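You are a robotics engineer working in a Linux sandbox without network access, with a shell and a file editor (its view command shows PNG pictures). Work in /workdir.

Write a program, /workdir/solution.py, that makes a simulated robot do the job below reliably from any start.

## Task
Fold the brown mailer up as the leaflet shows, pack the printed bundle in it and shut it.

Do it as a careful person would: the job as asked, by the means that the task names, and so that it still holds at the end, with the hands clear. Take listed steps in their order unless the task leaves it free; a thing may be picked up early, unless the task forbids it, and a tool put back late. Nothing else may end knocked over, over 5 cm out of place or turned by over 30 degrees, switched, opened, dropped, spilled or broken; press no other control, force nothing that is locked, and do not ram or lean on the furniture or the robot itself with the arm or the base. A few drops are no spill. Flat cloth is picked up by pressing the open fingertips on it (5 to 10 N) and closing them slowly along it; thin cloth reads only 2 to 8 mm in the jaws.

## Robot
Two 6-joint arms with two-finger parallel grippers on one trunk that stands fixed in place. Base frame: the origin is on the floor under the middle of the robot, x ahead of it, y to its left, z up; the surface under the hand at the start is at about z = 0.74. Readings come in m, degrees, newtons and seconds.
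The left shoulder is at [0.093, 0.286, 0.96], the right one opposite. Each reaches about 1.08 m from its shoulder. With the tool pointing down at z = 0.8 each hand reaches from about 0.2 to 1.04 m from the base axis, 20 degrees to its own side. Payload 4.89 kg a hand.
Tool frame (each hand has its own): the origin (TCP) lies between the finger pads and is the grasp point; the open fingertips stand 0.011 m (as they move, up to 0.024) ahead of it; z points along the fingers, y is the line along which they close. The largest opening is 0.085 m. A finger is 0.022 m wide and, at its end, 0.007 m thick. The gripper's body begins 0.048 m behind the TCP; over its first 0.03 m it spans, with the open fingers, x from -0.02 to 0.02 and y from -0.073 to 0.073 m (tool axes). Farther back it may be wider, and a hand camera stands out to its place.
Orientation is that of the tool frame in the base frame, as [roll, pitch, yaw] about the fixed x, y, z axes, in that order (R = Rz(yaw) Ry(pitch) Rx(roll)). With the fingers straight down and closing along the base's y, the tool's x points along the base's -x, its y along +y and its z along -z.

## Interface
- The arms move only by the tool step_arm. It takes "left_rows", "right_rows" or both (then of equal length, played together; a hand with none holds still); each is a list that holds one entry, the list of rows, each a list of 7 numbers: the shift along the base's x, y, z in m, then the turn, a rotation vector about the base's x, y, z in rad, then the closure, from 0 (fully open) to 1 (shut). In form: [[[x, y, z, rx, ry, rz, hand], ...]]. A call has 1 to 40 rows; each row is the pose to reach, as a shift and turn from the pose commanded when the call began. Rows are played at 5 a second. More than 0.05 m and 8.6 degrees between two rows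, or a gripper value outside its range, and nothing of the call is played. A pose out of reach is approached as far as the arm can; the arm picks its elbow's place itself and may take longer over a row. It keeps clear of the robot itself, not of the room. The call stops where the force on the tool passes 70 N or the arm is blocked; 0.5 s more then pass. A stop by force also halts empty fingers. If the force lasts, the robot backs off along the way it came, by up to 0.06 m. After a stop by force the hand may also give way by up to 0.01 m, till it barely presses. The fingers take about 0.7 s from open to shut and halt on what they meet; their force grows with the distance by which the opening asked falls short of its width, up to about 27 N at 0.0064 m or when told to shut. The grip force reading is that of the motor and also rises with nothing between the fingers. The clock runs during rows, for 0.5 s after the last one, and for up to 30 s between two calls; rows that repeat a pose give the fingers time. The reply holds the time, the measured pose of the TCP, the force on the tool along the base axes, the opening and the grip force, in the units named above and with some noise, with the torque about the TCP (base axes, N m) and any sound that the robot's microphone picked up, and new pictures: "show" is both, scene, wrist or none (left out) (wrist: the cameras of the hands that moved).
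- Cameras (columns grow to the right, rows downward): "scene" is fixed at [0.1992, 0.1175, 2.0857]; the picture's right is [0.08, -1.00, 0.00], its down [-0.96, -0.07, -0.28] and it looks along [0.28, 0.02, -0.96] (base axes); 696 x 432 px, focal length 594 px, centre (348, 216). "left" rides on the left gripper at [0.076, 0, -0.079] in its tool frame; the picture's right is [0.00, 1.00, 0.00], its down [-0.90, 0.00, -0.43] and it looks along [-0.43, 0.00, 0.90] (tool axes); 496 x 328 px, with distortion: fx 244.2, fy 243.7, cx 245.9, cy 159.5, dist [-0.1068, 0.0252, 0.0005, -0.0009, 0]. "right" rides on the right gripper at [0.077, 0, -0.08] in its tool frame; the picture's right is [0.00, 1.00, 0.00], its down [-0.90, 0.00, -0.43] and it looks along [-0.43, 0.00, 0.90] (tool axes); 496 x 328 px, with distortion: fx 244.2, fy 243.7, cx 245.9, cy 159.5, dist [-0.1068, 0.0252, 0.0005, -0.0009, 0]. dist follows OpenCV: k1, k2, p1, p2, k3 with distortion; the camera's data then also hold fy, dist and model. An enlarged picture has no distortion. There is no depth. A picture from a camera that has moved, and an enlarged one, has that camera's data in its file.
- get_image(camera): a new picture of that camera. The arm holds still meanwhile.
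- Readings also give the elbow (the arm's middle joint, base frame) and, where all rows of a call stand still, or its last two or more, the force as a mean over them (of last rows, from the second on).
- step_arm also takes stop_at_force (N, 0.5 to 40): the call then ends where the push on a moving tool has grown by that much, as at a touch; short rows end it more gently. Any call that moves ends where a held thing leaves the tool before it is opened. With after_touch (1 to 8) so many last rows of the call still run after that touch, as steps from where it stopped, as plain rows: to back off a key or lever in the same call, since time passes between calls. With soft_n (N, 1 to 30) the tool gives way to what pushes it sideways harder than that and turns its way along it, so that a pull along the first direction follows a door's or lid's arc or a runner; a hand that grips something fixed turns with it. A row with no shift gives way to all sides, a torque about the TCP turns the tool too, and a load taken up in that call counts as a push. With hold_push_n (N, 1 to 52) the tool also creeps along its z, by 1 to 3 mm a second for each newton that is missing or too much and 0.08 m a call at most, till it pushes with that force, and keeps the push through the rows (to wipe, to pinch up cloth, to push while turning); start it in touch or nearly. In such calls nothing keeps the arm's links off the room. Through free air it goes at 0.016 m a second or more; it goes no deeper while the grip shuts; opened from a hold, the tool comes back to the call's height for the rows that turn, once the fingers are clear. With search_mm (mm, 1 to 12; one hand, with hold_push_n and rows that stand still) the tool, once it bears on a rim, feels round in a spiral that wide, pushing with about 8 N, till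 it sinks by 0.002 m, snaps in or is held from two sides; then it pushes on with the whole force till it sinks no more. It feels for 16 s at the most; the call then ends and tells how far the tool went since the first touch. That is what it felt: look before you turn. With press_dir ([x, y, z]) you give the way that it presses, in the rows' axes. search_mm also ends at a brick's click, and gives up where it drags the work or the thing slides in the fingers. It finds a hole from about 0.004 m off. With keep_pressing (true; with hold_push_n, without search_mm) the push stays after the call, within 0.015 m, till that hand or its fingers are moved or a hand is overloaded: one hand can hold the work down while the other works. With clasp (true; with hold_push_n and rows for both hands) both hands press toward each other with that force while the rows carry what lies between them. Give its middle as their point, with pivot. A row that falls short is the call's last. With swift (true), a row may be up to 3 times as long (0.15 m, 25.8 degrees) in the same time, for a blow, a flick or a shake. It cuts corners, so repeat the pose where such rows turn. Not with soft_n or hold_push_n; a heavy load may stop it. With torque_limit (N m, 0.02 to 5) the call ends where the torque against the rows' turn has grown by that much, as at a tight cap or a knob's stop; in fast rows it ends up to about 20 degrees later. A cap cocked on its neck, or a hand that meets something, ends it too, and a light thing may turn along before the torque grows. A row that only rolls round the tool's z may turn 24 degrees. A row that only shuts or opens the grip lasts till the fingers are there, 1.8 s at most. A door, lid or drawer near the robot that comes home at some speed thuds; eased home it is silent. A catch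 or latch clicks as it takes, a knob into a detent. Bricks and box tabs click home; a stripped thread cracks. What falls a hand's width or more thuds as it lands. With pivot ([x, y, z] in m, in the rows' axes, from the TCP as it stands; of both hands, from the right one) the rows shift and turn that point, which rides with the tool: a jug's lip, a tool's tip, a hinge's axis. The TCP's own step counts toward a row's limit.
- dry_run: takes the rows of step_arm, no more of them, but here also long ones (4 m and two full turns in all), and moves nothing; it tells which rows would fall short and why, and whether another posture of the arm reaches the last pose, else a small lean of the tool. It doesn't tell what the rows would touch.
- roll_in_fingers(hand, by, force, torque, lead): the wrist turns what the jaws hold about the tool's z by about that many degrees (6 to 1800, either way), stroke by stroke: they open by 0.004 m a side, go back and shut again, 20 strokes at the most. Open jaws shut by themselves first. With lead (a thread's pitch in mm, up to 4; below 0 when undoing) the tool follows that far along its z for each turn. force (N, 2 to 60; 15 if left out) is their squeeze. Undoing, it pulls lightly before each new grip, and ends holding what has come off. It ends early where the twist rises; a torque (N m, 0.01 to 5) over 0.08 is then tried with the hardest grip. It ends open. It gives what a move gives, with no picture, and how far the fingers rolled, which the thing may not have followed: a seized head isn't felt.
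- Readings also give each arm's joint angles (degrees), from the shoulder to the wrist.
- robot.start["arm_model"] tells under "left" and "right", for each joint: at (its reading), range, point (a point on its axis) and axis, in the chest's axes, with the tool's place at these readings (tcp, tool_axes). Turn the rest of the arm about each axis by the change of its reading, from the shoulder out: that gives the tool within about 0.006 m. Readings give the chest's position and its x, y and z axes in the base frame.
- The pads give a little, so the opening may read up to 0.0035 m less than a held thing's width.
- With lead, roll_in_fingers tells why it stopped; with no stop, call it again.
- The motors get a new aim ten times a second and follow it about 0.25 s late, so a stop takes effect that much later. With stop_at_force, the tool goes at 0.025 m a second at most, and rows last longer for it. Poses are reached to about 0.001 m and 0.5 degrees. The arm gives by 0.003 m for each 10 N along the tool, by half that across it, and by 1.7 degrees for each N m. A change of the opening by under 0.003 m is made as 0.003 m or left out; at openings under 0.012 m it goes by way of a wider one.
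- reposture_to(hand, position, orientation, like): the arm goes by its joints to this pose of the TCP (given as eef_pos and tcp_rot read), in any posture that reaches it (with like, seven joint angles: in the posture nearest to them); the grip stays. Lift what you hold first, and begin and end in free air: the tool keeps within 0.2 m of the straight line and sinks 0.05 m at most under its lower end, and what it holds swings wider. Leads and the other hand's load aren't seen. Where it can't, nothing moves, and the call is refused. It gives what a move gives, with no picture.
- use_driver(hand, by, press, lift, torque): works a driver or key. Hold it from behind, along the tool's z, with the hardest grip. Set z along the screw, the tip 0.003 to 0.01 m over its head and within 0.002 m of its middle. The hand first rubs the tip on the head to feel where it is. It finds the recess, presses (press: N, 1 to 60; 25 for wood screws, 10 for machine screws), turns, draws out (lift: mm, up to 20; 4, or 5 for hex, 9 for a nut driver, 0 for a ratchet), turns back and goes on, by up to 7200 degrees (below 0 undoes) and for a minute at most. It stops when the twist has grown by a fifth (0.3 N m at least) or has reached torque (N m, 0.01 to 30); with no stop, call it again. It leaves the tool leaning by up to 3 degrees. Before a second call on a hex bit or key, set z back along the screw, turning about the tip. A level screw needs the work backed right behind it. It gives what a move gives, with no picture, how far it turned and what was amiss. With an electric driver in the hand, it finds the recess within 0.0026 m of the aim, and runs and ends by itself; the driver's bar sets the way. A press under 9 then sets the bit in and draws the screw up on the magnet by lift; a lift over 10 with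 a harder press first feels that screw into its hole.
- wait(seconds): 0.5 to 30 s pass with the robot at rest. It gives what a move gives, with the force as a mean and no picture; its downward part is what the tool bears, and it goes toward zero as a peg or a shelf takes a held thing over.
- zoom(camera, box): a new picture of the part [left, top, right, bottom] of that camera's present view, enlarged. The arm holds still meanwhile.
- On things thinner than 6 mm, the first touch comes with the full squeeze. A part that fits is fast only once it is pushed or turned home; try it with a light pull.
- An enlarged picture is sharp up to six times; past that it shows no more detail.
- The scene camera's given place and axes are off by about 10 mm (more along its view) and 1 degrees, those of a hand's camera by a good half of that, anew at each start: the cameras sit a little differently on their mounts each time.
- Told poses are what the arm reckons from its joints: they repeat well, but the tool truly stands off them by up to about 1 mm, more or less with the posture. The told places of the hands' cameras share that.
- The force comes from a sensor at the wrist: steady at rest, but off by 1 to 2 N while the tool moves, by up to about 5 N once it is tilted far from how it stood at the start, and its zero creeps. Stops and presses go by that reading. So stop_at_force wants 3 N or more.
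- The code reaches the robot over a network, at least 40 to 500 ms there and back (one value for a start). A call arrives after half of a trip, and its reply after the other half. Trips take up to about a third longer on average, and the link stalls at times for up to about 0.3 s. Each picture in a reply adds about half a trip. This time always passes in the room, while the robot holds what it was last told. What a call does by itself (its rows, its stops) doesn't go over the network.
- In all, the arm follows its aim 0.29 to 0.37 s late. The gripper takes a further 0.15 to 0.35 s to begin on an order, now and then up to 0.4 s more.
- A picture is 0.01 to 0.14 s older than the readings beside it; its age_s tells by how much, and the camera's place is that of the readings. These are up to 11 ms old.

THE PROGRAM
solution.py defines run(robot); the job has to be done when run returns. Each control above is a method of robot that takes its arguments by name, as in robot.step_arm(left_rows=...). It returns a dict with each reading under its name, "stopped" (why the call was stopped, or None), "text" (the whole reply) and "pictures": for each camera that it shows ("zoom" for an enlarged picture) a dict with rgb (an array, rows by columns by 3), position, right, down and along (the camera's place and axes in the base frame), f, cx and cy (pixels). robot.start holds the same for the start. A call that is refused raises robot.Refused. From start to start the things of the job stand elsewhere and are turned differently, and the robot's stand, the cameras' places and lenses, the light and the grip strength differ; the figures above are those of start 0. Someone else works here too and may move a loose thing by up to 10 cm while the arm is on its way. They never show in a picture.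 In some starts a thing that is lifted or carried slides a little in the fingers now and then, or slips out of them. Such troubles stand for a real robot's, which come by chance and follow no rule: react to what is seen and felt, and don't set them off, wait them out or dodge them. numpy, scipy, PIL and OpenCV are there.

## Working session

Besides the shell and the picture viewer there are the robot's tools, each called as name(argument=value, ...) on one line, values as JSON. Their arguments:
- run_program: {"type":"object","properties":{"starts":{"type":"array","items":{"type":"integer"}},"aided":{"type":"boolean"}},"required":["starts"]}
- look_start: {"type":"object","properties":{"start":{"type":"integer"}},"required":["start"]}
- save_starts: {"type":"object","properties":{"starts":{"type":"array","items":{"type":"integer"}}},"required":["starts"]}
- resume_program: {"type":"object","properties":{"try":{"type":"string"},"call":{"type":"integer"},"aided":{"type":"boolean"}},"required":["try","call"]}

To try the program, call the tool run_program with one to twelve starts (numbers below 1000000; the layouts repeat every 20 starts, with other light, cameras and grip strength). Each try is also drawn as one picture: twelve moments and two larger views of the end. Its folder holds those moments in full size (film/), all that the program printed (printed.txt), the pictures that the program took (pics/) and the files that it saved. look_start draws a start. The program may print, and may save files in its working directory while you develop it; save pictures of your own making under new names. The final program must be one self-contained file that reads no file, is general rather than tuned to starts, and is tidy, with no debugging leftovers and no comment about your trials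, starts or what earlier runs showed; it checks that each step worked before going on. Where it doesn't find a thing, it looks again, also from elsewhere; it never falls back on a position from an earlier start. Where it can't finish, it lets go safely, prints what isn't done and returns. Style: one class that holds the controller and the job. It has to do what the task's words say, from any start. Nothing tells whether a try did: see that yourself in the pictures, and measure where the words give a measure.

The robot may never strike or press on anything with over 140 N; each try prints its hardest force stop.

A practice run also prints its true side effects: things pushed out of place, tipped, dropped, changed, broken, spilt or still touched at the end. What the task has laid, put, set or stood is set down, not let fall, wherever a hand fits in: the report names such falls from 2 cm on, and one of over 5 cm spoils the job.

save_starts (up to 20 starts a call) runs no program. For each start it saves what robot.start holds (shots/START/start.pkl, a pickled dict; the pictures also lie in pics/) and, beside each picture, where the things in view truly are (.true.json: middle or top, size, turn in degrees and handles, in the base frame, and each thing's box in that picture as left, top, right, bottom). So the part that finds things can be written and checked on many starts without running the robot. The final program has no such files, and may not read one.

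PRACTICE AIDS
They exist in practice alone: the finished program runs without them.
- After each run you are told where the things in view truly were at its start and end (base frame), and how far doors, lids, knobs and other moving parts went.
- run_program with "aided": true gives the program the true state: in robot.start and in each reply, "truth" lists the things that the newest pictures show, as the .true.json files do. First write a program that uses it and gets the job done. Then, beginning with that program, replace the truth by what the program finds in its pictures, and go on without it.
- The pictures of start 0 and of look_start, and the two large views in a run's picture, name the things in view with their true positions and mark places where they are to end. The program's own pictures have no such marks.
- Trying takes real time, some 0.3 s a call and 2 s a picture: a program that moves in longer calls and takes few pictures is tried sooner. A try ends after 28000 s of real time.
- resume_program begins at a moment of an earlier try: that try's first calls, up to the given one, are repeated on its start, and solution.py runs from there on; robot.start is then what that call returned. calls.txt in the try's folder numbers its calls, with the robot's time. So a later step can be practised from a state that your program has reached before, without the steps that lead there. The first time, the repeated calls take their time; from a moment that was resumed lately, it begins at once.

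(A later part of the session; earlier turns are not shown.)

```bash
cd /workdir && ls && wc -l src/*.py && cat dev/build.sh && cat dev/e3.py
```

```text
__pycache__
dev
pics
runs
shots
solution.py
src
start0
  109 src/1head.py
  163 src/2arms.py
  380 src/3eyes.py
  632 src/4job.py
 1284 total
#!/bin/bash
# build.sh            final file
# build.sh eX.py [run call]   with the harness and the experiment's run()
cd /workdir; cat src/1head.py src/2arms.py src/3eyes.py src/4job.py > solution.py
if [ -n "$1" ]; then
  if [ -n "$2" ]; then python3 -c "
import json,glob
print('STATE=',repr(json.load(open(glob.glob('runs/$2*/hist.json')[0]))['$3']))" >> solution.py; else echo "STATE=None" >> solution.py; fi
  echo "AT=${AT:-None}; UPTO=${UPTO:-None}; STEER=${STEER:-False}; VERB=\"$V\"" >> solution.py; cat dev/aid.py dev/$1 >> solution.py
fi
python3 -m py_compile solution.py
# fault injection: the harness slides the mailer and restores the old belief, then the program goes on
import os
def run(robot):
    s=Dev(robot); s.V=VERB
    for k,(n,st,cr) in list(enumerate(s.steps()))[s.at:UPTO]:
        if k in MOVES:
            old=dict(s.known); s.drag(s.pose()+vec(*MOVES[k])*np.linspace(0,1,7)[1:,None]); print(' <slid',s.pose()-vec(old['x'],old['y'],old['yaw']),end='>'); s.known=old
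            s.move(s.home(),s.home(-1),rest=1)
        if not s.attempt(st,cr):
            print('FAIL',s.robot.n,n); [robot.get_image(camera=c) for c in CAMERAS]; return
        s.at=k+1; s.snap(n)
MOVES={8:(-50,60,14),9:(-60,-50,-15),10:(30,80,12),13:(-70,30,-14)}
```

```bash
cd /workdir && cat src/1head.py src/2arms.py
```

```text
"""Folds a roll-end mailer up from its flat blank, packs the printed bundle in it and shuts it.

Lengths are in mm and angles in degrees. The mailer's frame has its origin on the table under the
middle of the mailer's floor, x to the right, y to the back (toward the lid) and z up. One hand
holds the mailer down while the other works; steps are written for the right hand as the worker
and are mirrored for the left. Card springs back, so each panel is over-folded, measured with the
hand cameras and folded again until it rests where it should.
"""
import contextlib
import re

import cv2
import numpy as np
from scipy.ndimage import median_filter
from scipy.spatial.transform import Rotation

HANDS = ('left', 'right')
CAMERAS = ('left', 'right', 'scene')
OPEN = 85.0
TABLE = 740.0
STIFFNESS = 3.0                                 # of an arm along its tool, N per mm
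SQUARE = -90.0                                  # the mailer's yaw when its front faces the robot

CARD = 3.0
SIDE_X, EAR_X, WING_X, WALL_Y = 127.2, 123.9, 116.1, 51.3           # creases, from the middle
WALL, STRIP, LID, FLAP = 53.1, 6.7, 99.7, 46.4                      # panels, crease to edge
RIM = WALL + CARD / 2
BUNDLE = (222.0, 44.0, 40.0)
BOARD = (240.0, 90.0, 6.0)                      # on which the bundle lies
BUNDLE_TOPS = [BUNDLE[2] + below for below in (0, BOARD[2], RIM / 2, RIM)]
LABEL_SCORE = 0.12                              # the least match that counts as the bundle's label


def vec(*values):
    return np.array(values, float)


def cos_sin(degrees):
    return np.cos(np.radians(degrees)), np.sin(np.radians(degrees))


def turn(axis, degrees):
    return Rotation.from_euler(axis, degrees, degrees=True)


def tool(spin=0.0, lean_x=0.0, lean_y=0.0):
    """Fingers down, closing along x, camera to the front; then spun, and the wrist leant toward +x and +y."""
    return turn('x', -lean_y) * turn('y', lean_x) * turn('z', spin + 90) * turn('y', 180)


def finger_reach(opening):
    """How far the fingertips stand ahead of the TCP."""
    return 24.0 - 57.0 * (1 - np.sqrt(1 - ((opening / 2 - 5.0) / 57.0) ** 2))


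def blank_panels():
    """The flat blank: name -> (parent panel, a point on the crease, direction away from it, outline)."""
    def whole(half):
        return half + [(-x, y) for x, y in half[::-1] if x]

    def across(half):
        return [(x, -y) for x, y in half] + half[::-1]

    rim, lid, top = WALL_Y + WALL, WALL_Y + WALL + LID, SIDE_X + WALL
    ear = [(EAR_X, 54.3), (166, 54.3), (170.3, 58.3), (170.3, 86.7), (148, 100.8), (EAR_X, 103)]
    wing = [(WING_X + x, rim + y) for x, y in ((0, 1), (11, 5), (22, 15), (35, 30), (43.4, 47), (43.4, 76), (0, 93))]
    panels = {
        'floor': (None, (0, 0), (0, 0), whole([(SIDE_X, -WALL_Y), (SIDE_X, WALL_Y)])),
        'front wall': ('floor', (0, -WALL_Y), (0, -1),
                       whole([(0, -94), (7.4, -97), (10.4, -rim), (EAR_X, -rim), (EAR_X, -WALL_Y)])),
        'back wall': ('floor', (0, WALL_Y), (0, 1), whole([(EAR_X, WALL_Y), (EAR_X, rim)])),
        'lid': ('back wall', (0, rim), (0, 1), whole([(WING_X, rim), (WING_X, lid)])),
        'tuck flap': ('lid', (0, lid), (0, 1),
                      whole([(111.4, lid), (111.4, 229), (108.5, 240), (100.5, 247.7), (90, lid + FLAP)]))}
    for hand, side in (('left', -1), ('right', 1)):
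        for name, parent, x, outline in (
                ('front ear', 'front wall', EAR_X, [(x, -y) for x, y in ear[::-1]]),
                ('back ear', 'back wall', EAR_X, ear),
                ('outer wall', 'floor', SIDE_X, across([(SIDE_X, 52.3), (top, 52.3)])),
                ('wall top', f'{hand} outer wall', top, across([(top, 48.5), (top + STRIP, 48.5)])),
                ('inner wall', f'{hand} wall top', top + STRIP,
                 across([(top + STRIP, 48.3), (237, 45.5), (237, 9), (239.3, 9)])),
                ('lid wing', 'lid', WING_X, wing)):
            panels[f'{hand} {name}'] = (parent, (side * x, 0), (side, 0), [(side * x, y) for x, y in outline[::side]])
    return panels


PANELS = blank_panels()
NAMES = list(PANELS)
# What the cameras estimate: the mailer's pose, each crease's angle and each camera's error of mounting.
UNKNOWNS = ['x', 'y', 'z', 'yaw'] + NAMES[1:] + [(camera, k) for camera in CAMERAS for k in range(6)]


class MailerJob:
    """The controller and the job."""

    def __init__(self, robot):
        self.robot = robot
        self.reading = robot.start
        self.aim = {hand: (*self.measured(hand), min(OPEN, self.opening(hand))) for hand in HANDS}
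        self.heard = ''
        self.side = 1
        self.carrying = None                    # while the bundle is held, the goal at which it was taken
        self.known = {**dict.fromkeys(UNKNOWNS, 0.0), 'z': TABLE, 'yaw': SQUARE}
        self.bundle = None
        self.board = None
        self.limits = {}
        self.build_model()

    # ------------------------------------------------------------------ readings and poses

    @property
    def worker(self):
        return 'right' if self.side > 0 else 'left'

    @property
    def holder(self):
        return 'left' if self.side > 0 else 'right'

    def measured(self, hand):
        return (vec(*self.reading[f'{hand}_eef_pos']) * 1000,
                Rotation.from_euler('xyz', self.reading[f'{hand}_tcp_rot'], degrees=True))

    def opening(self, hand):
        return self.reading[f'{hand}_width'] * 1000

    def push(self, hand):
        """The force with which a hand presses down."""
        return self.reading[f'{hand}_contact_force'][2]

    def frame(self, pose=None):
        x, y, yaw = self.pose() if pose is None else pose
        return vec(x, y, self.known['z']), turn('z', yaw)

    def pose(self):
        return vec(self.known['x'], self.known['y'], self.known['yaw'])

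    def tip(self, point, rotation, opening=0.0, offset=(0, 0, 0), pose=None):
        """The goal that brings the fingertips' middle, plus an offset in tool axes, to a point of the mailer's frame."""
        origin, axes = self.frame(pose)
        mirror, flip = vec(self.side, 1, 1), vec(1, self.side, 1)
        rotation = axes * Rotation.from_matrix(mirror[:, None] * rotation.as_matrix() * flip)
        reach = vec(0, 0, finger_reach(opening)) + flip * offset
        return origin + axes.apply(mirror * point) - rotation.apply(reach), rotation, opening

    def tip_now(self, hand):
        """Where a hand's fingertips are, in the mailer's frame."""
        (position, rotation), (origin, axes) = self.measured(hand), self.frame()
        ahead = rotation.apply([0, 0, finger_reach(self.opening(hand))])
        return axes.inv().apply(position + ahead - origin) * (self.side, 1, 1)

    def touch(self, point, rotation, toward=(0, 0, -1), pose=None):
        """The goal at which the shut fingertips, coming in a direction, just touch a point."""
        corner = np.clip(8 * rotation.inv().apply(vec(*toward) / np.linalg.norm(toward)), -1, 1)
        return self.tip(point, rotation, offset=corner * (11, 7, 0), pose=pose)

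    def hover(self, point, rotation, opening=0.0):
        """A goal over the mailer that doesn't turn with it."""
        return self.tip(point, rotation, opening, pose=(self.known['x'], self.known['y'], SQUARE))

    def home(self, end=1):
        """Clear of the mailer at the worker's end (1) or the holder's (-1), with all of it in view."""
        return self.hover((200 * end, 10, 200), tool(75 * end, 25 * end))

    def front_view(self):
        return self.hover((190, -30, 170), tool(0, 15))

    def lid_view(self):
        return self.hover((165, 30, 190), tool(0, 25, -15))

    # ------------------------------------------------------------------ moving

    @staticmethod
    def between(start, goal, share):
        swing = (goal[1] * start[1].inv()).as_rotvec()
        return (start[0] + (goal[0] - start[0]) * share, Rotation.from_rotvec(swing * share) * start[1],
                start[2] + (goal[2] - start[2]) * share)

    def move(self, worker=None, holder=None, step=35, rest=0, **options):
        """Takes each hand through its goal or list of goals, at most `step` mm a row, then rests for some rows."""
        paths = {hand: path if isinstance(path, list) else [path]
                 for hand, path in ((self.worker, worker), (self.holder, holder)) if path is not None}
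        rows, now = [], {hand: self.aim[hand] for hand in paths}
        for k in range(max(map(len, paths.values()))):
            goals = {hand: path[min(k, len(path) - 1)] for hand, path in paths.items()}
            count = max(1, *(int(np.ceil(max(np.linalg.norm(goal[0] - now[hand][0]) / step,
                                             np.degrees((goal[1] * now[hand][1].inv()).magnitude()) / 8) - 1e-6))
                             for hand, goal in goals.items()))
            rows += [{hand: self.between(now[hand], goals[hand], (i + 1) / count) for hand in goals}
                     for i in range(count)]
            now = goals
        self.play(rows + rows[-1:] * rest, options)

    def play(self, rows, options):
        """Plays rows, each a goal for one or both hands."""
        while rows:
            batch, before = rows[:40], dict(self.aim)
            lists = {f'{hand}_rows': [[self.row(before[hand], goals[hand]) for goals in batch]] for hand in batch[0]}
            reply = self.note(self.robot.step_arm(show='none', **lists, **options))
            stopped = reply['stopped'] or next((key for key in reply if 'out of reach' in key), None)
            if not stopped:
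                self.aim.update(batch[-1])
                rows = rows[40:]
                continue
            row = re.search(r'row (\d+)', stopped)
            rows = [{**before, **goals} for goals in rows[int(row.group(1)) - 1 if row else 0:]]
            self.aim = {hand: (*self.measured(hand), rows[0][hand][2]) for hand in HANDS}
            if self.carrying or 'left the tool' not in stopped:
                raise RuntimeError(f'an arm was stopped ({stopped})')
            # Card that slid out from between the fingers is no fault. The stop has eased both hands.
            rows.insert(0, {hand: self.between(self.aim[hand], rows[0][hand], 0.5) for hand in HANDS})

    @staticmethod
    def row(start, goal):
        return [*map(float, (goal[0] - start[0]) / 1000), *map(float, (goal[1] * start[1].inv()).as_rotvec()),
                float(np.clip(1 - goal[2] / OPEN, 0, 1))]

    def note(self, reply):
        self.reading = reply
        self.heard += ' '.join(re.findall(r'heard: .*', reply['text']))
        return reply

    def wait(self, seconds):
        self.note(self.robot.wait(seconds=seconds))

    def raised(self, hand, by):
        position, rotation, opening = self.aim[hand]
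        return position + (0, 0, by), rotation, opening

    def hold(self, point, rotation, newtons=33, ranges=None):
        """Holds the mailer down at a point, and checks before and after that it still lies there."""
        self.move(holder=self.touch(vec(*point) + (0, 0, 85), rotation), rest=1)
        if self.look(ranges) > 20:
            raise RuntimeError('the mailer has been moved')
        self.press(point, rotation, newtons)
        if self.look(ranges) > 10:
            raise RuntimeError('the mailer has been moved')

    def press(self, point, rotation, newtons, approach=()):
        """Presses the holder's fingertips on a point of the mailer."""
        self.move(holder=[*approach, self.touch(vec(*point) + (0, 0, 8), rotation)], step=20)
        depth, free = 0, self.push(self.holder)
        for _ in range(4):
            depth += (newtons - self.push(self.holder) + free) / STIFFNESS
            self.move(holder=self.touch(vec(*point) - (0, 0, depth), rotation), step=4)
            if free > 8 or self.push(self.holder) < free + 4:
                raise RuntimeError('the holding hand did not land on the mailer as expected')
            if abs(self.push(self.holder) - free - newtons) < 4:
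                break

    def release(self):
        """Lifts the holder off the mailer and takes it home."""
        self.move(holder=[self.raised(self.holder, 125 - self.tip_now(self.holder)[2]), self.home(-1)], rest=1)

    def retreat(self):
        """Sets down what is carried and takes both hands home; one that the other blocks has a second turn."""
        if self.carrying:
            self.set_down()
        for role, hand, end in 2 * [('worker', self.worker, 1), ('holder', self.holder, -1)]:
            with contextlib.suppress(RuntimeError):
                self.draw_back(role, hand, self.home(end))

    def draw_back(self, role, hand, home):
        """Lets go and draws a hand back along its fingers, up and home."""
        (position, rotation), opening = self.measured(hand), self.opening(hand)
        if np.linalg.norm(position - home[0]) > 30:
            opening = min(OPEN, opening + 12) if opening > 1.5 else 0.0
            back = position - rotation.apply([0, 0, 45])
            above = vec(*back[:2], max(back[2], self.known['z'] + 230))
            self.move(**{role: (position, rotation, opening)}, rest=3)
            self.move(**{role: [(back, rotation, opening), (above, rotation, opening), home]}, step=20, rest=1)
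```

```bash
cd /workdir && cat src/3eyes.py
```

```text
    # ------------------------------------------------------------------ pictures

    def picture(self, camera):
        return self.prepare(camera, self.robot.get_image(camera=camera)['pictures'][camera])

    def prepare(self, camera, raw):
        """A picture as brightness and brownness, with the hands as balls that may hide things."""
        rgb = raw['rgb'].astype(np.float32)
        smooth = np.log(cv2.GaussianBlur(rgb, (0, 0), 0.8) + 8)
        bright = np.log(cv2.GaussianBlur(rgb.mean(2), (0, 0), 0.5) + 8)
        brown = smooth[..., 0] - smooth[..., 2]
        brown = (brown - np.median(brown[bright > np.percentile(bright, 35)])) / 0.35
        balls = []
        for hand in HANDS:
            (position, rotation), half = self.measured(hand), self.opening(hand) / 2
            ahead = finger_reach(2 * half)
            parts = [(0, 0, z, 50) for z in range(-120, -300, -50)] + [(0, 0, -70, 40)]
            parts += [(0, k * y, z, radius) for k in (-1, 1) for y, z, radius in (
                (half + 2, ahead - 7, 14), (half + 3, ahead - 22, 15), (half + 7, ahead - 40, 17),
                (half + 17, ahead - 54, 18), (half / 2 + 34, -45, 18), (half / 4 + 46, -62, 20))]
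            if hand != camera:
                parts.append((76, 0, -90, 30))
                parts += [(x, 0, ahead, 33) for x in range(-100, 101, 25) if self.carrying and hand == self.worker]
            balls += [(*(position + rotation.apply(part[:3])), part[3]) for part in parts]
        return {**raw, 'camera': camera, 'layers': np.dstack([bright, brown]).astype(np.float32), 'balls': vec(*balls)}

    def viewpoint(self, picture):
        """The camera's true place and its axes, as rows."""
        error = vec(*(self.known[picture['camera'], k] for k in range(6)))
        axes = vec(picture['right'], picture['down'], picture['along'])
        return (vec(*picture['position']) * 1000 + error[:3] @ axes,
                cv2.Rodrigues(np.radians(error[3:]))[0].T @ axes)

    def read_at(self, picture, points):
        """Brightness and brownness at a table of points in the base frame; NaN outside the picture."""
        place, axes = self.viewpoint(picture)
        local = (points - place) @ axes.T
        depth = np.maximum(local[..., 2], 1e-3)
        x, y = np.clip(local[..., 0] / depth, -1.6, 1.6), np.clip(local[..., 1] / depth, -1.6, 1.6)
        k1, k2, p1, p2, k3 = picture.get('dist', np.zeros(5))
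        square = x * x + y * y
        gain = 1 + square * (k1 + square * (k2 + square * k3))
        u = picture['cx'] + picture['f'] * (x * gain + 2 * p1 * x * y + p2 * (square + 2 * x * x))
        v = picture['cy'] + picture.get('fy', picture['f']) * (y * gain + p1 * (square + 2 * y * y) + 2 * p2 * x * y)
        return cv2.remap(picture['layers'], (u - 0.5).astype(np.float32), (v - 0.5).astype(np.float32),
                         cv2.INTER_LINEAR, borderMode=cv2.BORDER_CONSTANT, borderValue=(np.nan, np.nan))

    def behind_hands(self, picture, points):
        place = self.viewpoint(picture)[0]
        rays, middles = points - place, picture['balls'][:, :3] - place
        distance = np.linalg.norm(rays, axis=-1, keepdims=True)
        along = np.clip(rays / distance @ middles.T, 0, distance)
        apart = (middles ** 2).sum(1) - 2 * along * (rays / distance @ middles.T) + along ** 2
        return (apart < picture['balls'][:, 3] ** 2).any(-1)

    def plan_view(self, picture, xs, ys, height):
        """A picture redrawn on a level plane, rows along the base's x; NaN where it shows nothing."""
        points = np.stack(np.meshgrid(xs, ys, [self.known['z'] + height], indexing='ij'), -1)[:, :, 0]
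        view = self.read_at(picture, points)
        view[self.behind_hands(picture, points)] = np.nan
        if self.limits.get(1):
            view[points[..., 0] > self.limits[1][0] + self.limits[1][1] * points[..., 1]] = np.nan
        return view

    def search(self, pictures, score, points, weights, middle, reach, yaws, cell):
        """The best poses (x, y, yaw, mean score) of weighted points, on a grid round a middle, best first."""
        steps, margin = int(reach / cell), int(np.linalg.norm(points[:, :2], axis=1).max() / cell) + 2
        span = np.arange(-steps - margin, steps + margin + 1) * cell
        heights, maps = np.round(points[:, 2] / cell / 3) * cell * 3, {}
        for height in set(heights):
            views = [score(self.plan_view(picture, middle[0] + span, middle[1] + span,
                                          points[heights == height, 2].mean())) for picture in pictures]
            maps[height] = np.nansum(views, 0) / np.maximum(np.isfinite(views).sum(0), 1)
        found, size = [], 2 * steps + 1
        for yaw in yaws:
            cells = np.round(turn('z', yaw).apply(points)[:, :2] / cell).astype(int) + margin
            total = sum(weight * maps[height][i:i + size, j:j + size]
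                        for (i, j), height, weight in zip(cells, heights, weights)) / np.abs(weights).sum()
            i, j = np.unravel_index(total.argmax(), total.shape)
            found.append((middle[0] + (i - steps) * cell, middle[1] + (j - steps) * cell, yaw, total[i, j]))
        return sorted(found, key=lambda pose: -pose[3])

    # ------------------------------------------------------------------ the mailer's model

    def build_model(self):
        """Draws the blank's panels into a map and sets points along their edges and over their faces."""
        self.panel_map = np.full((1100, 1100), 255, np.uint8)
        self.moves_with = np.eye(len(NAMES), dtype=bool)
        marks = []
        for index, (parent, _, _, outline) in enumerate(PANELS.values()):
            cv2.fillPoly(self.panel_map, [np.round(vec(*outline) * 2 + 550).astype(np.int32)], index)
            if parent:
                self.moves_with[index] |= self.moves_with[NAMES.index(parent)]
            for start, end in zip(vec(*outline), np.roll(outline, -1, 0)):
                length = np.linalg.norm(end - start)
                along, count = (end - start) / length, int(length / 6)
                marks += [(*(start + (end - start) * (k + 0.5) / count), 0, *along, 0, along[1], -along[0], 0, index)
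                          for k in range(count)]
        marks = vec(*marks)
        self.marks, self.owner = marks[:, :9].reshape(-1, 3, 3), marks[:, 9].astype(int)
        self.is_cut = self.panel_at(self.marks[:, 0] + self.marks[:, 2] * 0.9) == 255
        grid = np.stack(np.meshgrid(np.arange(-230, 231, 10.0), np.arange(-98, 250, 10.0), [0]), -1).reshape(-1, 3)
        self.faces = grid[self.panel_at(grid) < 255]

    def panel_at(self, flat):
        column, row = (np.clip(flat[..., k] * 2 + 550.5, 0, 1099).astype(int) for k in (0, 1))
        return self.panel_map[row, column]

    def panel_frames(self):
        """Each panel's turn and shift from the flat blank into the base frame."""
        origin, axes = self.frame()
        turns, shifts = [axes.as_matrix()], [origin + (0, 0, CARD / 2)]
        for name in NAMES[1:]:
            parent, (x, y), (out_x, out_y), _ = PANELS[name]
            fold = cv2.Rodrigues(vec(out_y, -out_x, 0) * np.radians(self.known[name]))[0]
            parent = NAMES.index(parent)
            turns.append(turns[parent] @ fold)
            shifts.append(shifts[parent] + turns[parent] @ (vec(x, y, 0) - fold @ (x, y, 0)))
        return np.array(turns), np.array(shifts)

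    def card_depth(self, place, points, frames, skip):
        """How far behind each point its line of sight meets a panel other than `skip`."""
        turns, shifts = frames
        distance = np.linalg.norm(points - place, axis=1)
        rays = np.einsum('pji,nj->npi', turns, (points - place) / distance[:, None])
        start = np.einsum('pji,pj->pi', turns, place - shifts)
        depth = -start[:, 2] / (rays[..., 2] + 1e-9)
        panels = np.arange(len(turns))
        met = (self.panel_at(start + depth[..., None] * rays) == panels) & (depth > 0) & (panels != skip[:, None])
        return np.where(met, depth, np.inf).min(1) - distance

    def edges(self, picture, reach, only=None):
        """The mailer's edges that a picture should show, and how well it shows each at offsets across it.

        Returns each edge point's panel, its motion in pixels by each unknown, and its match (0 to 1)
        at each half pixel within `reach`.
        """
        frames, (place, axes) = self.panel_frames(), self.viewpoint(picture)
        chosen = slice(None) if only is None else only[self.owner]
        owner, turns = self.owner[chosen], frames[0][self.owner[chosen]]
        points, along, outward = np.einsum('nij,nkj->kni', turns, self.marks[chosen])
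        points = points + frames[1][owner]
        distance = np.linalg.norm(points - place, axis=1)
        across = np.cross(along, points - place) / distance[:, None]
        slant = np.linalg.norm(across, axis=1)
        across *= (np.where((across * outward).sum(1) < 0, -1, 1) / np.maximum(slant, 1e-6))[:, None]
        pixel = np.hypot((points - place) @ axes[2] / picture['f'], 0.5)
        half = CARD / 2 * np.abs((across * turns[:, :, 2]).sum(1))
        dark = self.is_cut[chosen] & ((outward * (points - place)).sum(1) < 0) & (half > 0.55 * pixel)
        beyond = self.card_depth(place, points + across * (half + 2.5)[:, None], frames, owner)
        within = self.card_depth(place, points - across * (half + 1)[:, None], frames, owner)
        seen = ((beyond > np.where(self.is_cut[chosen], 6, 25)) & (within > -2) & (slant > 0.35) & ~self.behind_hands(picture, points)
                & np.isfinite(self.read_at(picture, points[None])[0, :, 0]))
        if not seen.any():
            return owner[seen], np.zeros((0, len(UNKNOWNS))), np.zeros((0, 4 * reach + 1))
        owner, points, along, across, pixel, half, dark, on_table = (
            values[seen] for values in (owner, points, along, across, pixel, half, dark, np.isinf(beyond)))

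        offsets = np.arange(-2 * reach - 10, 2 * reach + 11) / 2 * pixel[:, None] + np.where(dark, 0, half)[:, None]
        line = points[:, None] + offsets[..., None] * across[:, None]
        samples = np.array([self.read_at(picture, line + k * along[:, None]) for k in (-3, -1, 1, 3)])
        bright, brown, ripple = samples[..., 0].mean(0), samples[..., 1].mean(0), samples[..., 0].std(0)

        def at(layer, pixels):
            index = np.arange(10, 4 * reach + 11) + np.clip(np.round(2 * np.ones(len(layer)) * pixels), -10, 10)[:, None]
            return np.take_along_axis(layer, index.astype(int), 1)

        flank = half / pixel + 1
        groove = np.tanh(np.maximum(np.minimum(at(bright, flank), at(bright, -flank)) - at(bright, 0), 0) / 0.4)
        flutes = np.tanh(np.maximum(at(ripple, 0) - np.maximum(at(ripple, flank), at(ripple, -flank)), 0) / 0.15)
        step = np.tanh(np.abs(at(bright, 1) - at(bright, -1)) / 0.4)
        colour = np.tanh(np.maximum(at(brown, -2) - at(brown, 2), 0) / 0.7)
        match = np.where(dark[:, None], np.maximum(groove, flutes), step)
        match = np.nan_to_num(np.where(on_table[:, None], (match + colour) / 2, match))

        motion = np.zeros((len(points), len(UNKNOWNS)))
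        motion[:, :3] = across
        motion[:, 3] = np.radians(np.cross(points - frames[1][0], across)[:, 2])
        for index, (_, (x, y), (out_x, out_y), _) in enumerate(list(PANELS.values())[1:], 1):
            lever = points - frames[0][index] @ (x, y, 0) - frames[1][index]
            motion[:, 3 + index] = (np.radians(np.cross(lever, across) @ (frames[0][index] @ (out_y, -out_x, 0)))
                                    * self.moves_with[owner, index])
        first = UNKNOWNS.index((picture['camera'], 0))
        motion[:, first:first + 6] = -np.hstack([across @ axes.T, np.radians(np.cross(points - place, across) @ axes.T)])
        return owner, motion / pixel[:, None], match

    def vote(self, pictures, reach, only=None):
        """The shift and turn of the mailer, up to `reach` mm, that most of its edges agree on."""
        _, motion, match = map(np.concatenate, zip(*(self.edges(picture, 30, only) for picture in pictures)))
        match = cv2.blur(match, (3, 1)) if len(match) else match
        shifts = np.arange(-reach, reach + 1)
        grid = np.stack(np.meshgrid(shifts, shifts, np.arange(-reach, reach + 1) / 3), -1).reshape(-1, 3)
        total = np.zeros(len(grid))
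        for gain, row in zip(motion[:, [0, 1, 3]], match):
            total += np.interp(grid @ gain, np.arange(-60, 61) / 2, row, 0, 0)
        return grid[(total - 1e-3 * np.abs(grid).sum(1)).argmax()]

    def shift_pose(self, change):
        self.known.update(zip(('x', 'y', 'yaw'), self.pose() + change))

    def stripe(self, picture):
        """How well the orange stripe shows on the lid, whose edges, once shut, are not to be told from the walls' rims."""
        axes, shift = (values[NAMES.index('lid')] for values in self.panel_frames())
        if (self.viewpoint(picture)[0] - shift) @ axes[:, 2] > -60:
            return 0
        points = vec(*((x, y, -CARD / 2) for x in range(-85, 86, 10) for y in (128, 135, 142))) @ axes.T + shift
        brown = self.read_at(picture, points[None])[0, ~self.behind_hands(picture, points), 1]
        return np.nansum(np.clip(brown - 3, -1, 1))

    def cover(self, picture, only):
        """By how much these panels, where nothing else of the mailer is in line with them, fall on brown rather than off it."""
        frames, place, owner = self.panel_frames(), self.viewpoint(picture)[0], self.panel_at(self.faces)
        points = np.einsum('nij,nj->ni', frames[0][owner], self.faces) + frames[1][owner]
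        brown = self.read_at(picture, points[None])[0, :, 1]
        seen = np.isfinite(brown) & ~self.behind_hands(picture, points)
        others, chosen = brown[seen & ~only[owner]], seen & only[owner]
        if len(others) < 20 or not chosen.any():
            return 0
        points, owner, brown = points[chosen], owner[chosen], brown[chosen]
        facing = np.abs(((points - place) * frames[0][owner, :, 2]).sum(1)) / np.linalg.norm(points - place, axis=1)
        alone = np.isinf(self.card_depth(place, points, frames, owner))
        return (alone * facing * np.clip(4 * (brown - np.percentile(others, 35)) + 2, -1, 1)).sum()

    def scan(self, pictures, name, angles, expected=None):
        """Sets a crease to the one of these angles at which its panels fit the pictures best; returns how well."""
        only = self.moves_with[:, NAMES.index(name)]
        totals = np.zeros(len(angles)) if expected is None else 5 * np.exp(-((angles - expected) / 14) ** 4)
        for index, angle in enumerate(angles):
            self.known[name] = angle
            for picture in pictures:
                totals[index] += (self.edges(picture, 1, only)[2].max(1) - 0.25).sum() + 0.2 * self.cover(picture, only)
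                totals[index] += 2.5 * self.stripe(picture) if name == 'lid' else 0
        self.known[name] = float(angles[totals.argmax()])
        return totals.max()

    def refine(self, pictures, spread, windows=(3, 2, 2), shifts=None):
        """Fits the unknowns in `spread` (name -> how far it may be off) to the edges nearby."""
        spread = vec(*(spread.get(name, 0) for name in UNKNOWNS))
        moved = np.zeros(len(UNKNOWNS))
        for window in windows:
            motions, misses, weights = [], [], []
            for picture, shift in zip(pictures, shifts or [np.zeros(3)] * len(pictures)):
                reach = 30 if shifts else window + 1
                _, motion, match = self.edges(picture, reach)
                offsets = np.arange(-2 * reach, 2 * reach + 1) / 2
                match = match * (np.abs(offsets - (motion[:, [0, 1, 3]] @ shift)[:, None]) <= window)
                near = (np.abs(offsets - offsets[match.argmax(1), None]) <= 1.5) * match ** 4
                motions.append(motion * spread)
                misses.append(near @ offsets / (near.sum(1) + 1e-9))
                weights.append(match.max(1) ** 2)
            motion, miss, weight = map(np.concatenate, (motions, misses, weights))
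            change, trust, shifts = np.zeros(len(UNKNOWNS)), weight, None
            for _ in range(6):
                change = np.linalg.solve((motion.T * trust) @ motion + np.eye(len(change)), motion.T @ (trust * miss) - moved)
                trust = weight / (1 + ((miss - motion @ change) / 0.7) ** 2)
            moved += change
            for name, value in zip(UNKNOWNS, change * spread):
                self.known[name] += value

    def agreement(self, pictures, name='floor'):
        """The share of the edge points of a panel, and of those that hang on it, that the pictures bear out."""
        only = self.moves_with[:, NAMES.index(name)]
        match = np.concatenate([self.edges(picture, 1, only)[2].max(1) for picture in pictures])
        return (match > 0.3).sum() / (len(match) + 3)

    def fit(self, pictures, ranges):
        """Fits the pose, the creases in `ranges` (name -> lowest and highest angle) and, loosely, all folded ones."""
        steady = ~self.moves_with[:, [NAMES.index(name) for name in ranges]].any(1)
        expected = dict(self.known)
        self.shift_pose(self.vote(pictures, 12, steady))
        for _ in range(2 if ranges else 1):
            for name, (low, high) in ranges.items():
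                self.scan(pictures, name, np.arange(low, high + 0.1, 1.0 if name == 'back wall' else 2.0), expected[name])
            folded = [name for name in NAMES[1:] if abs(self.known[name]) > 10 and not name.endswith(('top', 'inner wall'))]
            spread = dict.fromkeys([*ranges, *folded], 3.0)
            self.refine(pictures, {**spread, 'lid': 2.0 * (self.known['back wall'] > 10), 'x': 5, 'y': 5, 'yaw': 3})
        return self.agreement(pictures)

    def candidates(self, pictures, middle, reach, yaws):
        """Poses at which the mailer, folded as it is, covers brown with bare table round it."""
        (origin, axes), (turns, shifts) = self.frame(), self.panel_frames()
        flat = np.stack(np.meshgrid(np.arange(-270, 271, 15.0), np.arange(-132, 290, 15.0), [0]), -1).reshape(-1, 3)
        panel = self.panel_at(flat)
        card = np.einsum('nij,nj->ni', turns[panel[panel < 255]], flat[panel < 255]) + shifts[panel[panel < 255]]
        card = axes.inv().apply(card - origin)
        apart = np.linalg.norm(flat[:, None, :2] - card[:, :2], axis=2).min(1)
        table = flat[(apart > 14) & (apart < 40)]
        weights = np.r_[np.full(len(card), 1 / len(card)), np.full(len(table), -1 / len(table))]
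        return self.search(pictures, lambda view: np.clip(4 * view[..., 1] - 2, -1, 1), np.vstack([card, table]),
                           weights, middle, reach, yaws, 5)

    def look(self, ranges=None, anywhere=False):
        """Measures where the mailer is, and the creases in `ranges`; returns how far it has moved."""
        ranges, before, start = ranges or {}, dict(self.known), self.pose()
        pictures = [self.picture(hand) for hand in HANDS if not self.carrying or hand == self.holder]
        if anywhere or self.fit(pictures, ranges) < 0.6:
            self.known = dict(before)
            x, y, yaw, _ = self.candidates(pictures, start, 130, start[2] + np.arange(-30, 31, 2))[0]
            self.known.update(x=x, y=y, yaw=yaw)
            if self.fit(pictures, ranges) < 0.6:
                self.known = before
                raise RuntimeError('the mailer is not to be seen where it was')
        change = self.pose() - start
        return np.linalg.norm(change * (1, 1, 2))

    def find_again(self, ranges):
        """Looks for the mailer from one place after another."""
        for (x, y, z), spin, lean in (((200, 10, 200), 75, 25), ((190, -40, 280), 0, 10), ((170, 60, 330), -40, 0)):
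            self.move(self.hover((x, y, z), tool(spin, lean)), self.hover((-x, y, z), tool(-spin, -lean)), rest=1)
            with contextlib.suppress(RuntimeError):
                self.look(ranges, anywhere=True)
                self.move(self.home(), self.home(-1), rest=1)
                return
        raise RuntimeError('the mailer could not be found')

    # ------------------------------------------------------------------ the scene

    def survey(self):
        """Finds the blank, learns from it how the cameras sit, and finds what stands round it."""
        pictures = [self.picture(camera) for camera in CAMERAS]
        x, y, yaw, _ = self.candidates(pictures, (500, 0), 500, np.arange(-180, 180, 4))[0]
        self.known.update(x=x, y=y, yaw=yaw)
        pictures = []
        for (x, y, z), spin, lean in (((150, 130, 300), 0, 0), ((140, -30, 280), 0, 0), ((160, 50, 260), -55, 0),
                                      ((190, -20, 170), 0, 15), ((190, 50, 190), 75, 28)):
            self.move(self.hover((x, y, z), tool(spin, lean)), self.hover((-x, y, z), tool(-spin, -lean)), rest=1)
            pictures += [self.picture(hand) for hand in HANDS]
        self.calibrate(pictures)
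        if self.agreement(pictures) < 0.6:
            raise RuntimeError('the blank is not to be seen clearly')
        self.limits = {way: self.border(pictures, way) for way in (-1, 1)}
        self.bundle = self.label_pose(pictures, [BOARD[2] + BUNDLE[2]], self.pose(), 650)
        if self.bundle[4] < LABEL_SCORE:
            self.look_round_for_bundle()
        self.board = self.bundle

    def calibrate(self, pictures):
        x, y, yaw, _ = self.candidates(pictures, self.pose(), 150, self.known['yaw'] + np.arange(-24, 25, 2))[0]
        self.known.update(x=x, y=y, yaw=yaw)
        spread = {(hand, k): 6 if k < 3 else 1 for hand in HANDS for k in range(6)}
        self.refine(pictures, {**spread, 'x': 20, 'y': 20, 'yaw': 5}, (4, 4, 3, 2, 2),
                    [self.vote([picture], 18) for picture in pictures])

    def border(self, pictures, way):
        """The nearest long line across the table before (-1) or behind (1) the mailer: its x at y = 0 and its slope."""
        xs, ys = self.known['x'] + way * np.arange(-150, 600, 2.0), np.arange(-320, 321, 8.0)
        views = np.array([self.plan_view(picture, xs, self.known['y'] + ys, 0) for picture in pictures])
        steps = np.tanh((views[:, 4:, :, 0] - views[:, :-4, :, 0]) * way / 0.3)
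        steps[~(views[:, :-4, :, 1] < 0.4)] = np.nan
        steps = np.nansum(steps, 0) * way / np.maximum(np.isfinite(steps).sum(0), 1)
        steps -= median_filter(steps, (15, 1))
        rows, slopes = np.arange(85, 295), np.arange(-0.45, 0.451, 0.01) / (1 if way > 0 else 4)
        shear = np.round(way * slopes[:, None] * ys / 2).astype(int)
        score = np.abs(steps[rows[:, None, None] + shear, np.arange(len(ys))].mean(2))
        if score.max() < 0.14:
            return None
        first = np.argmax(score.max(1) > 0.14)
        row, slope = np.unravel_index(score[first:first + 20].argmax(), (20, len(slopes)))
        return xs[rows[first + row] + 2] - slopes[slope] * self.known['y'], slopes[slope]

    def label_pose(self, pictures, heights, middle, reach):
        """The bundle's (x, y, yaw, top's height, score), from the two orange fields on its top."""
        def orange(view):
            return np.tanh(view[..., 1] / 4) * 2 - 0.5

        def fields(gap, height):
            rim = [(side * x, y * 18, 0, y) for side in (-1, 1) for x in np.linspace(24, 86, 8) for y in (-1, 1)]
            rim = vec(*rim, *((side * x, y, side * out, 0) for side in (-1, 1) for x, out in ((96, 1), (14.5, -1))
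                              for y in np.linspace(-9, 9, 5)))
            inside, outside = list(rim[:, :2] - gap * rim[:, 2:]), list(rim[:, :2] + gap * rim[:, 2:])
            return (np.c_[inside + outside, np.full(len(inside + outside), height)],
                    np.r_[np.ones(len(inside)), -np.ones(len(outside))])

        fits = []
        for height in heights:
            rough = self.search(pictures, orange, *fields(7, height), middle, reach, np.arange(0, 180, 3), 4)[0]
            fine = self.search(pictures, orange, *fields(1.5, height), rough, 10, rough[2] + np.arange(-4, 4.1, 0.5), 0.7)[0]
            fits.append((*fine[:3], height, fine[3]))
        return max(fits, key=lambda fit: fit[4])
```

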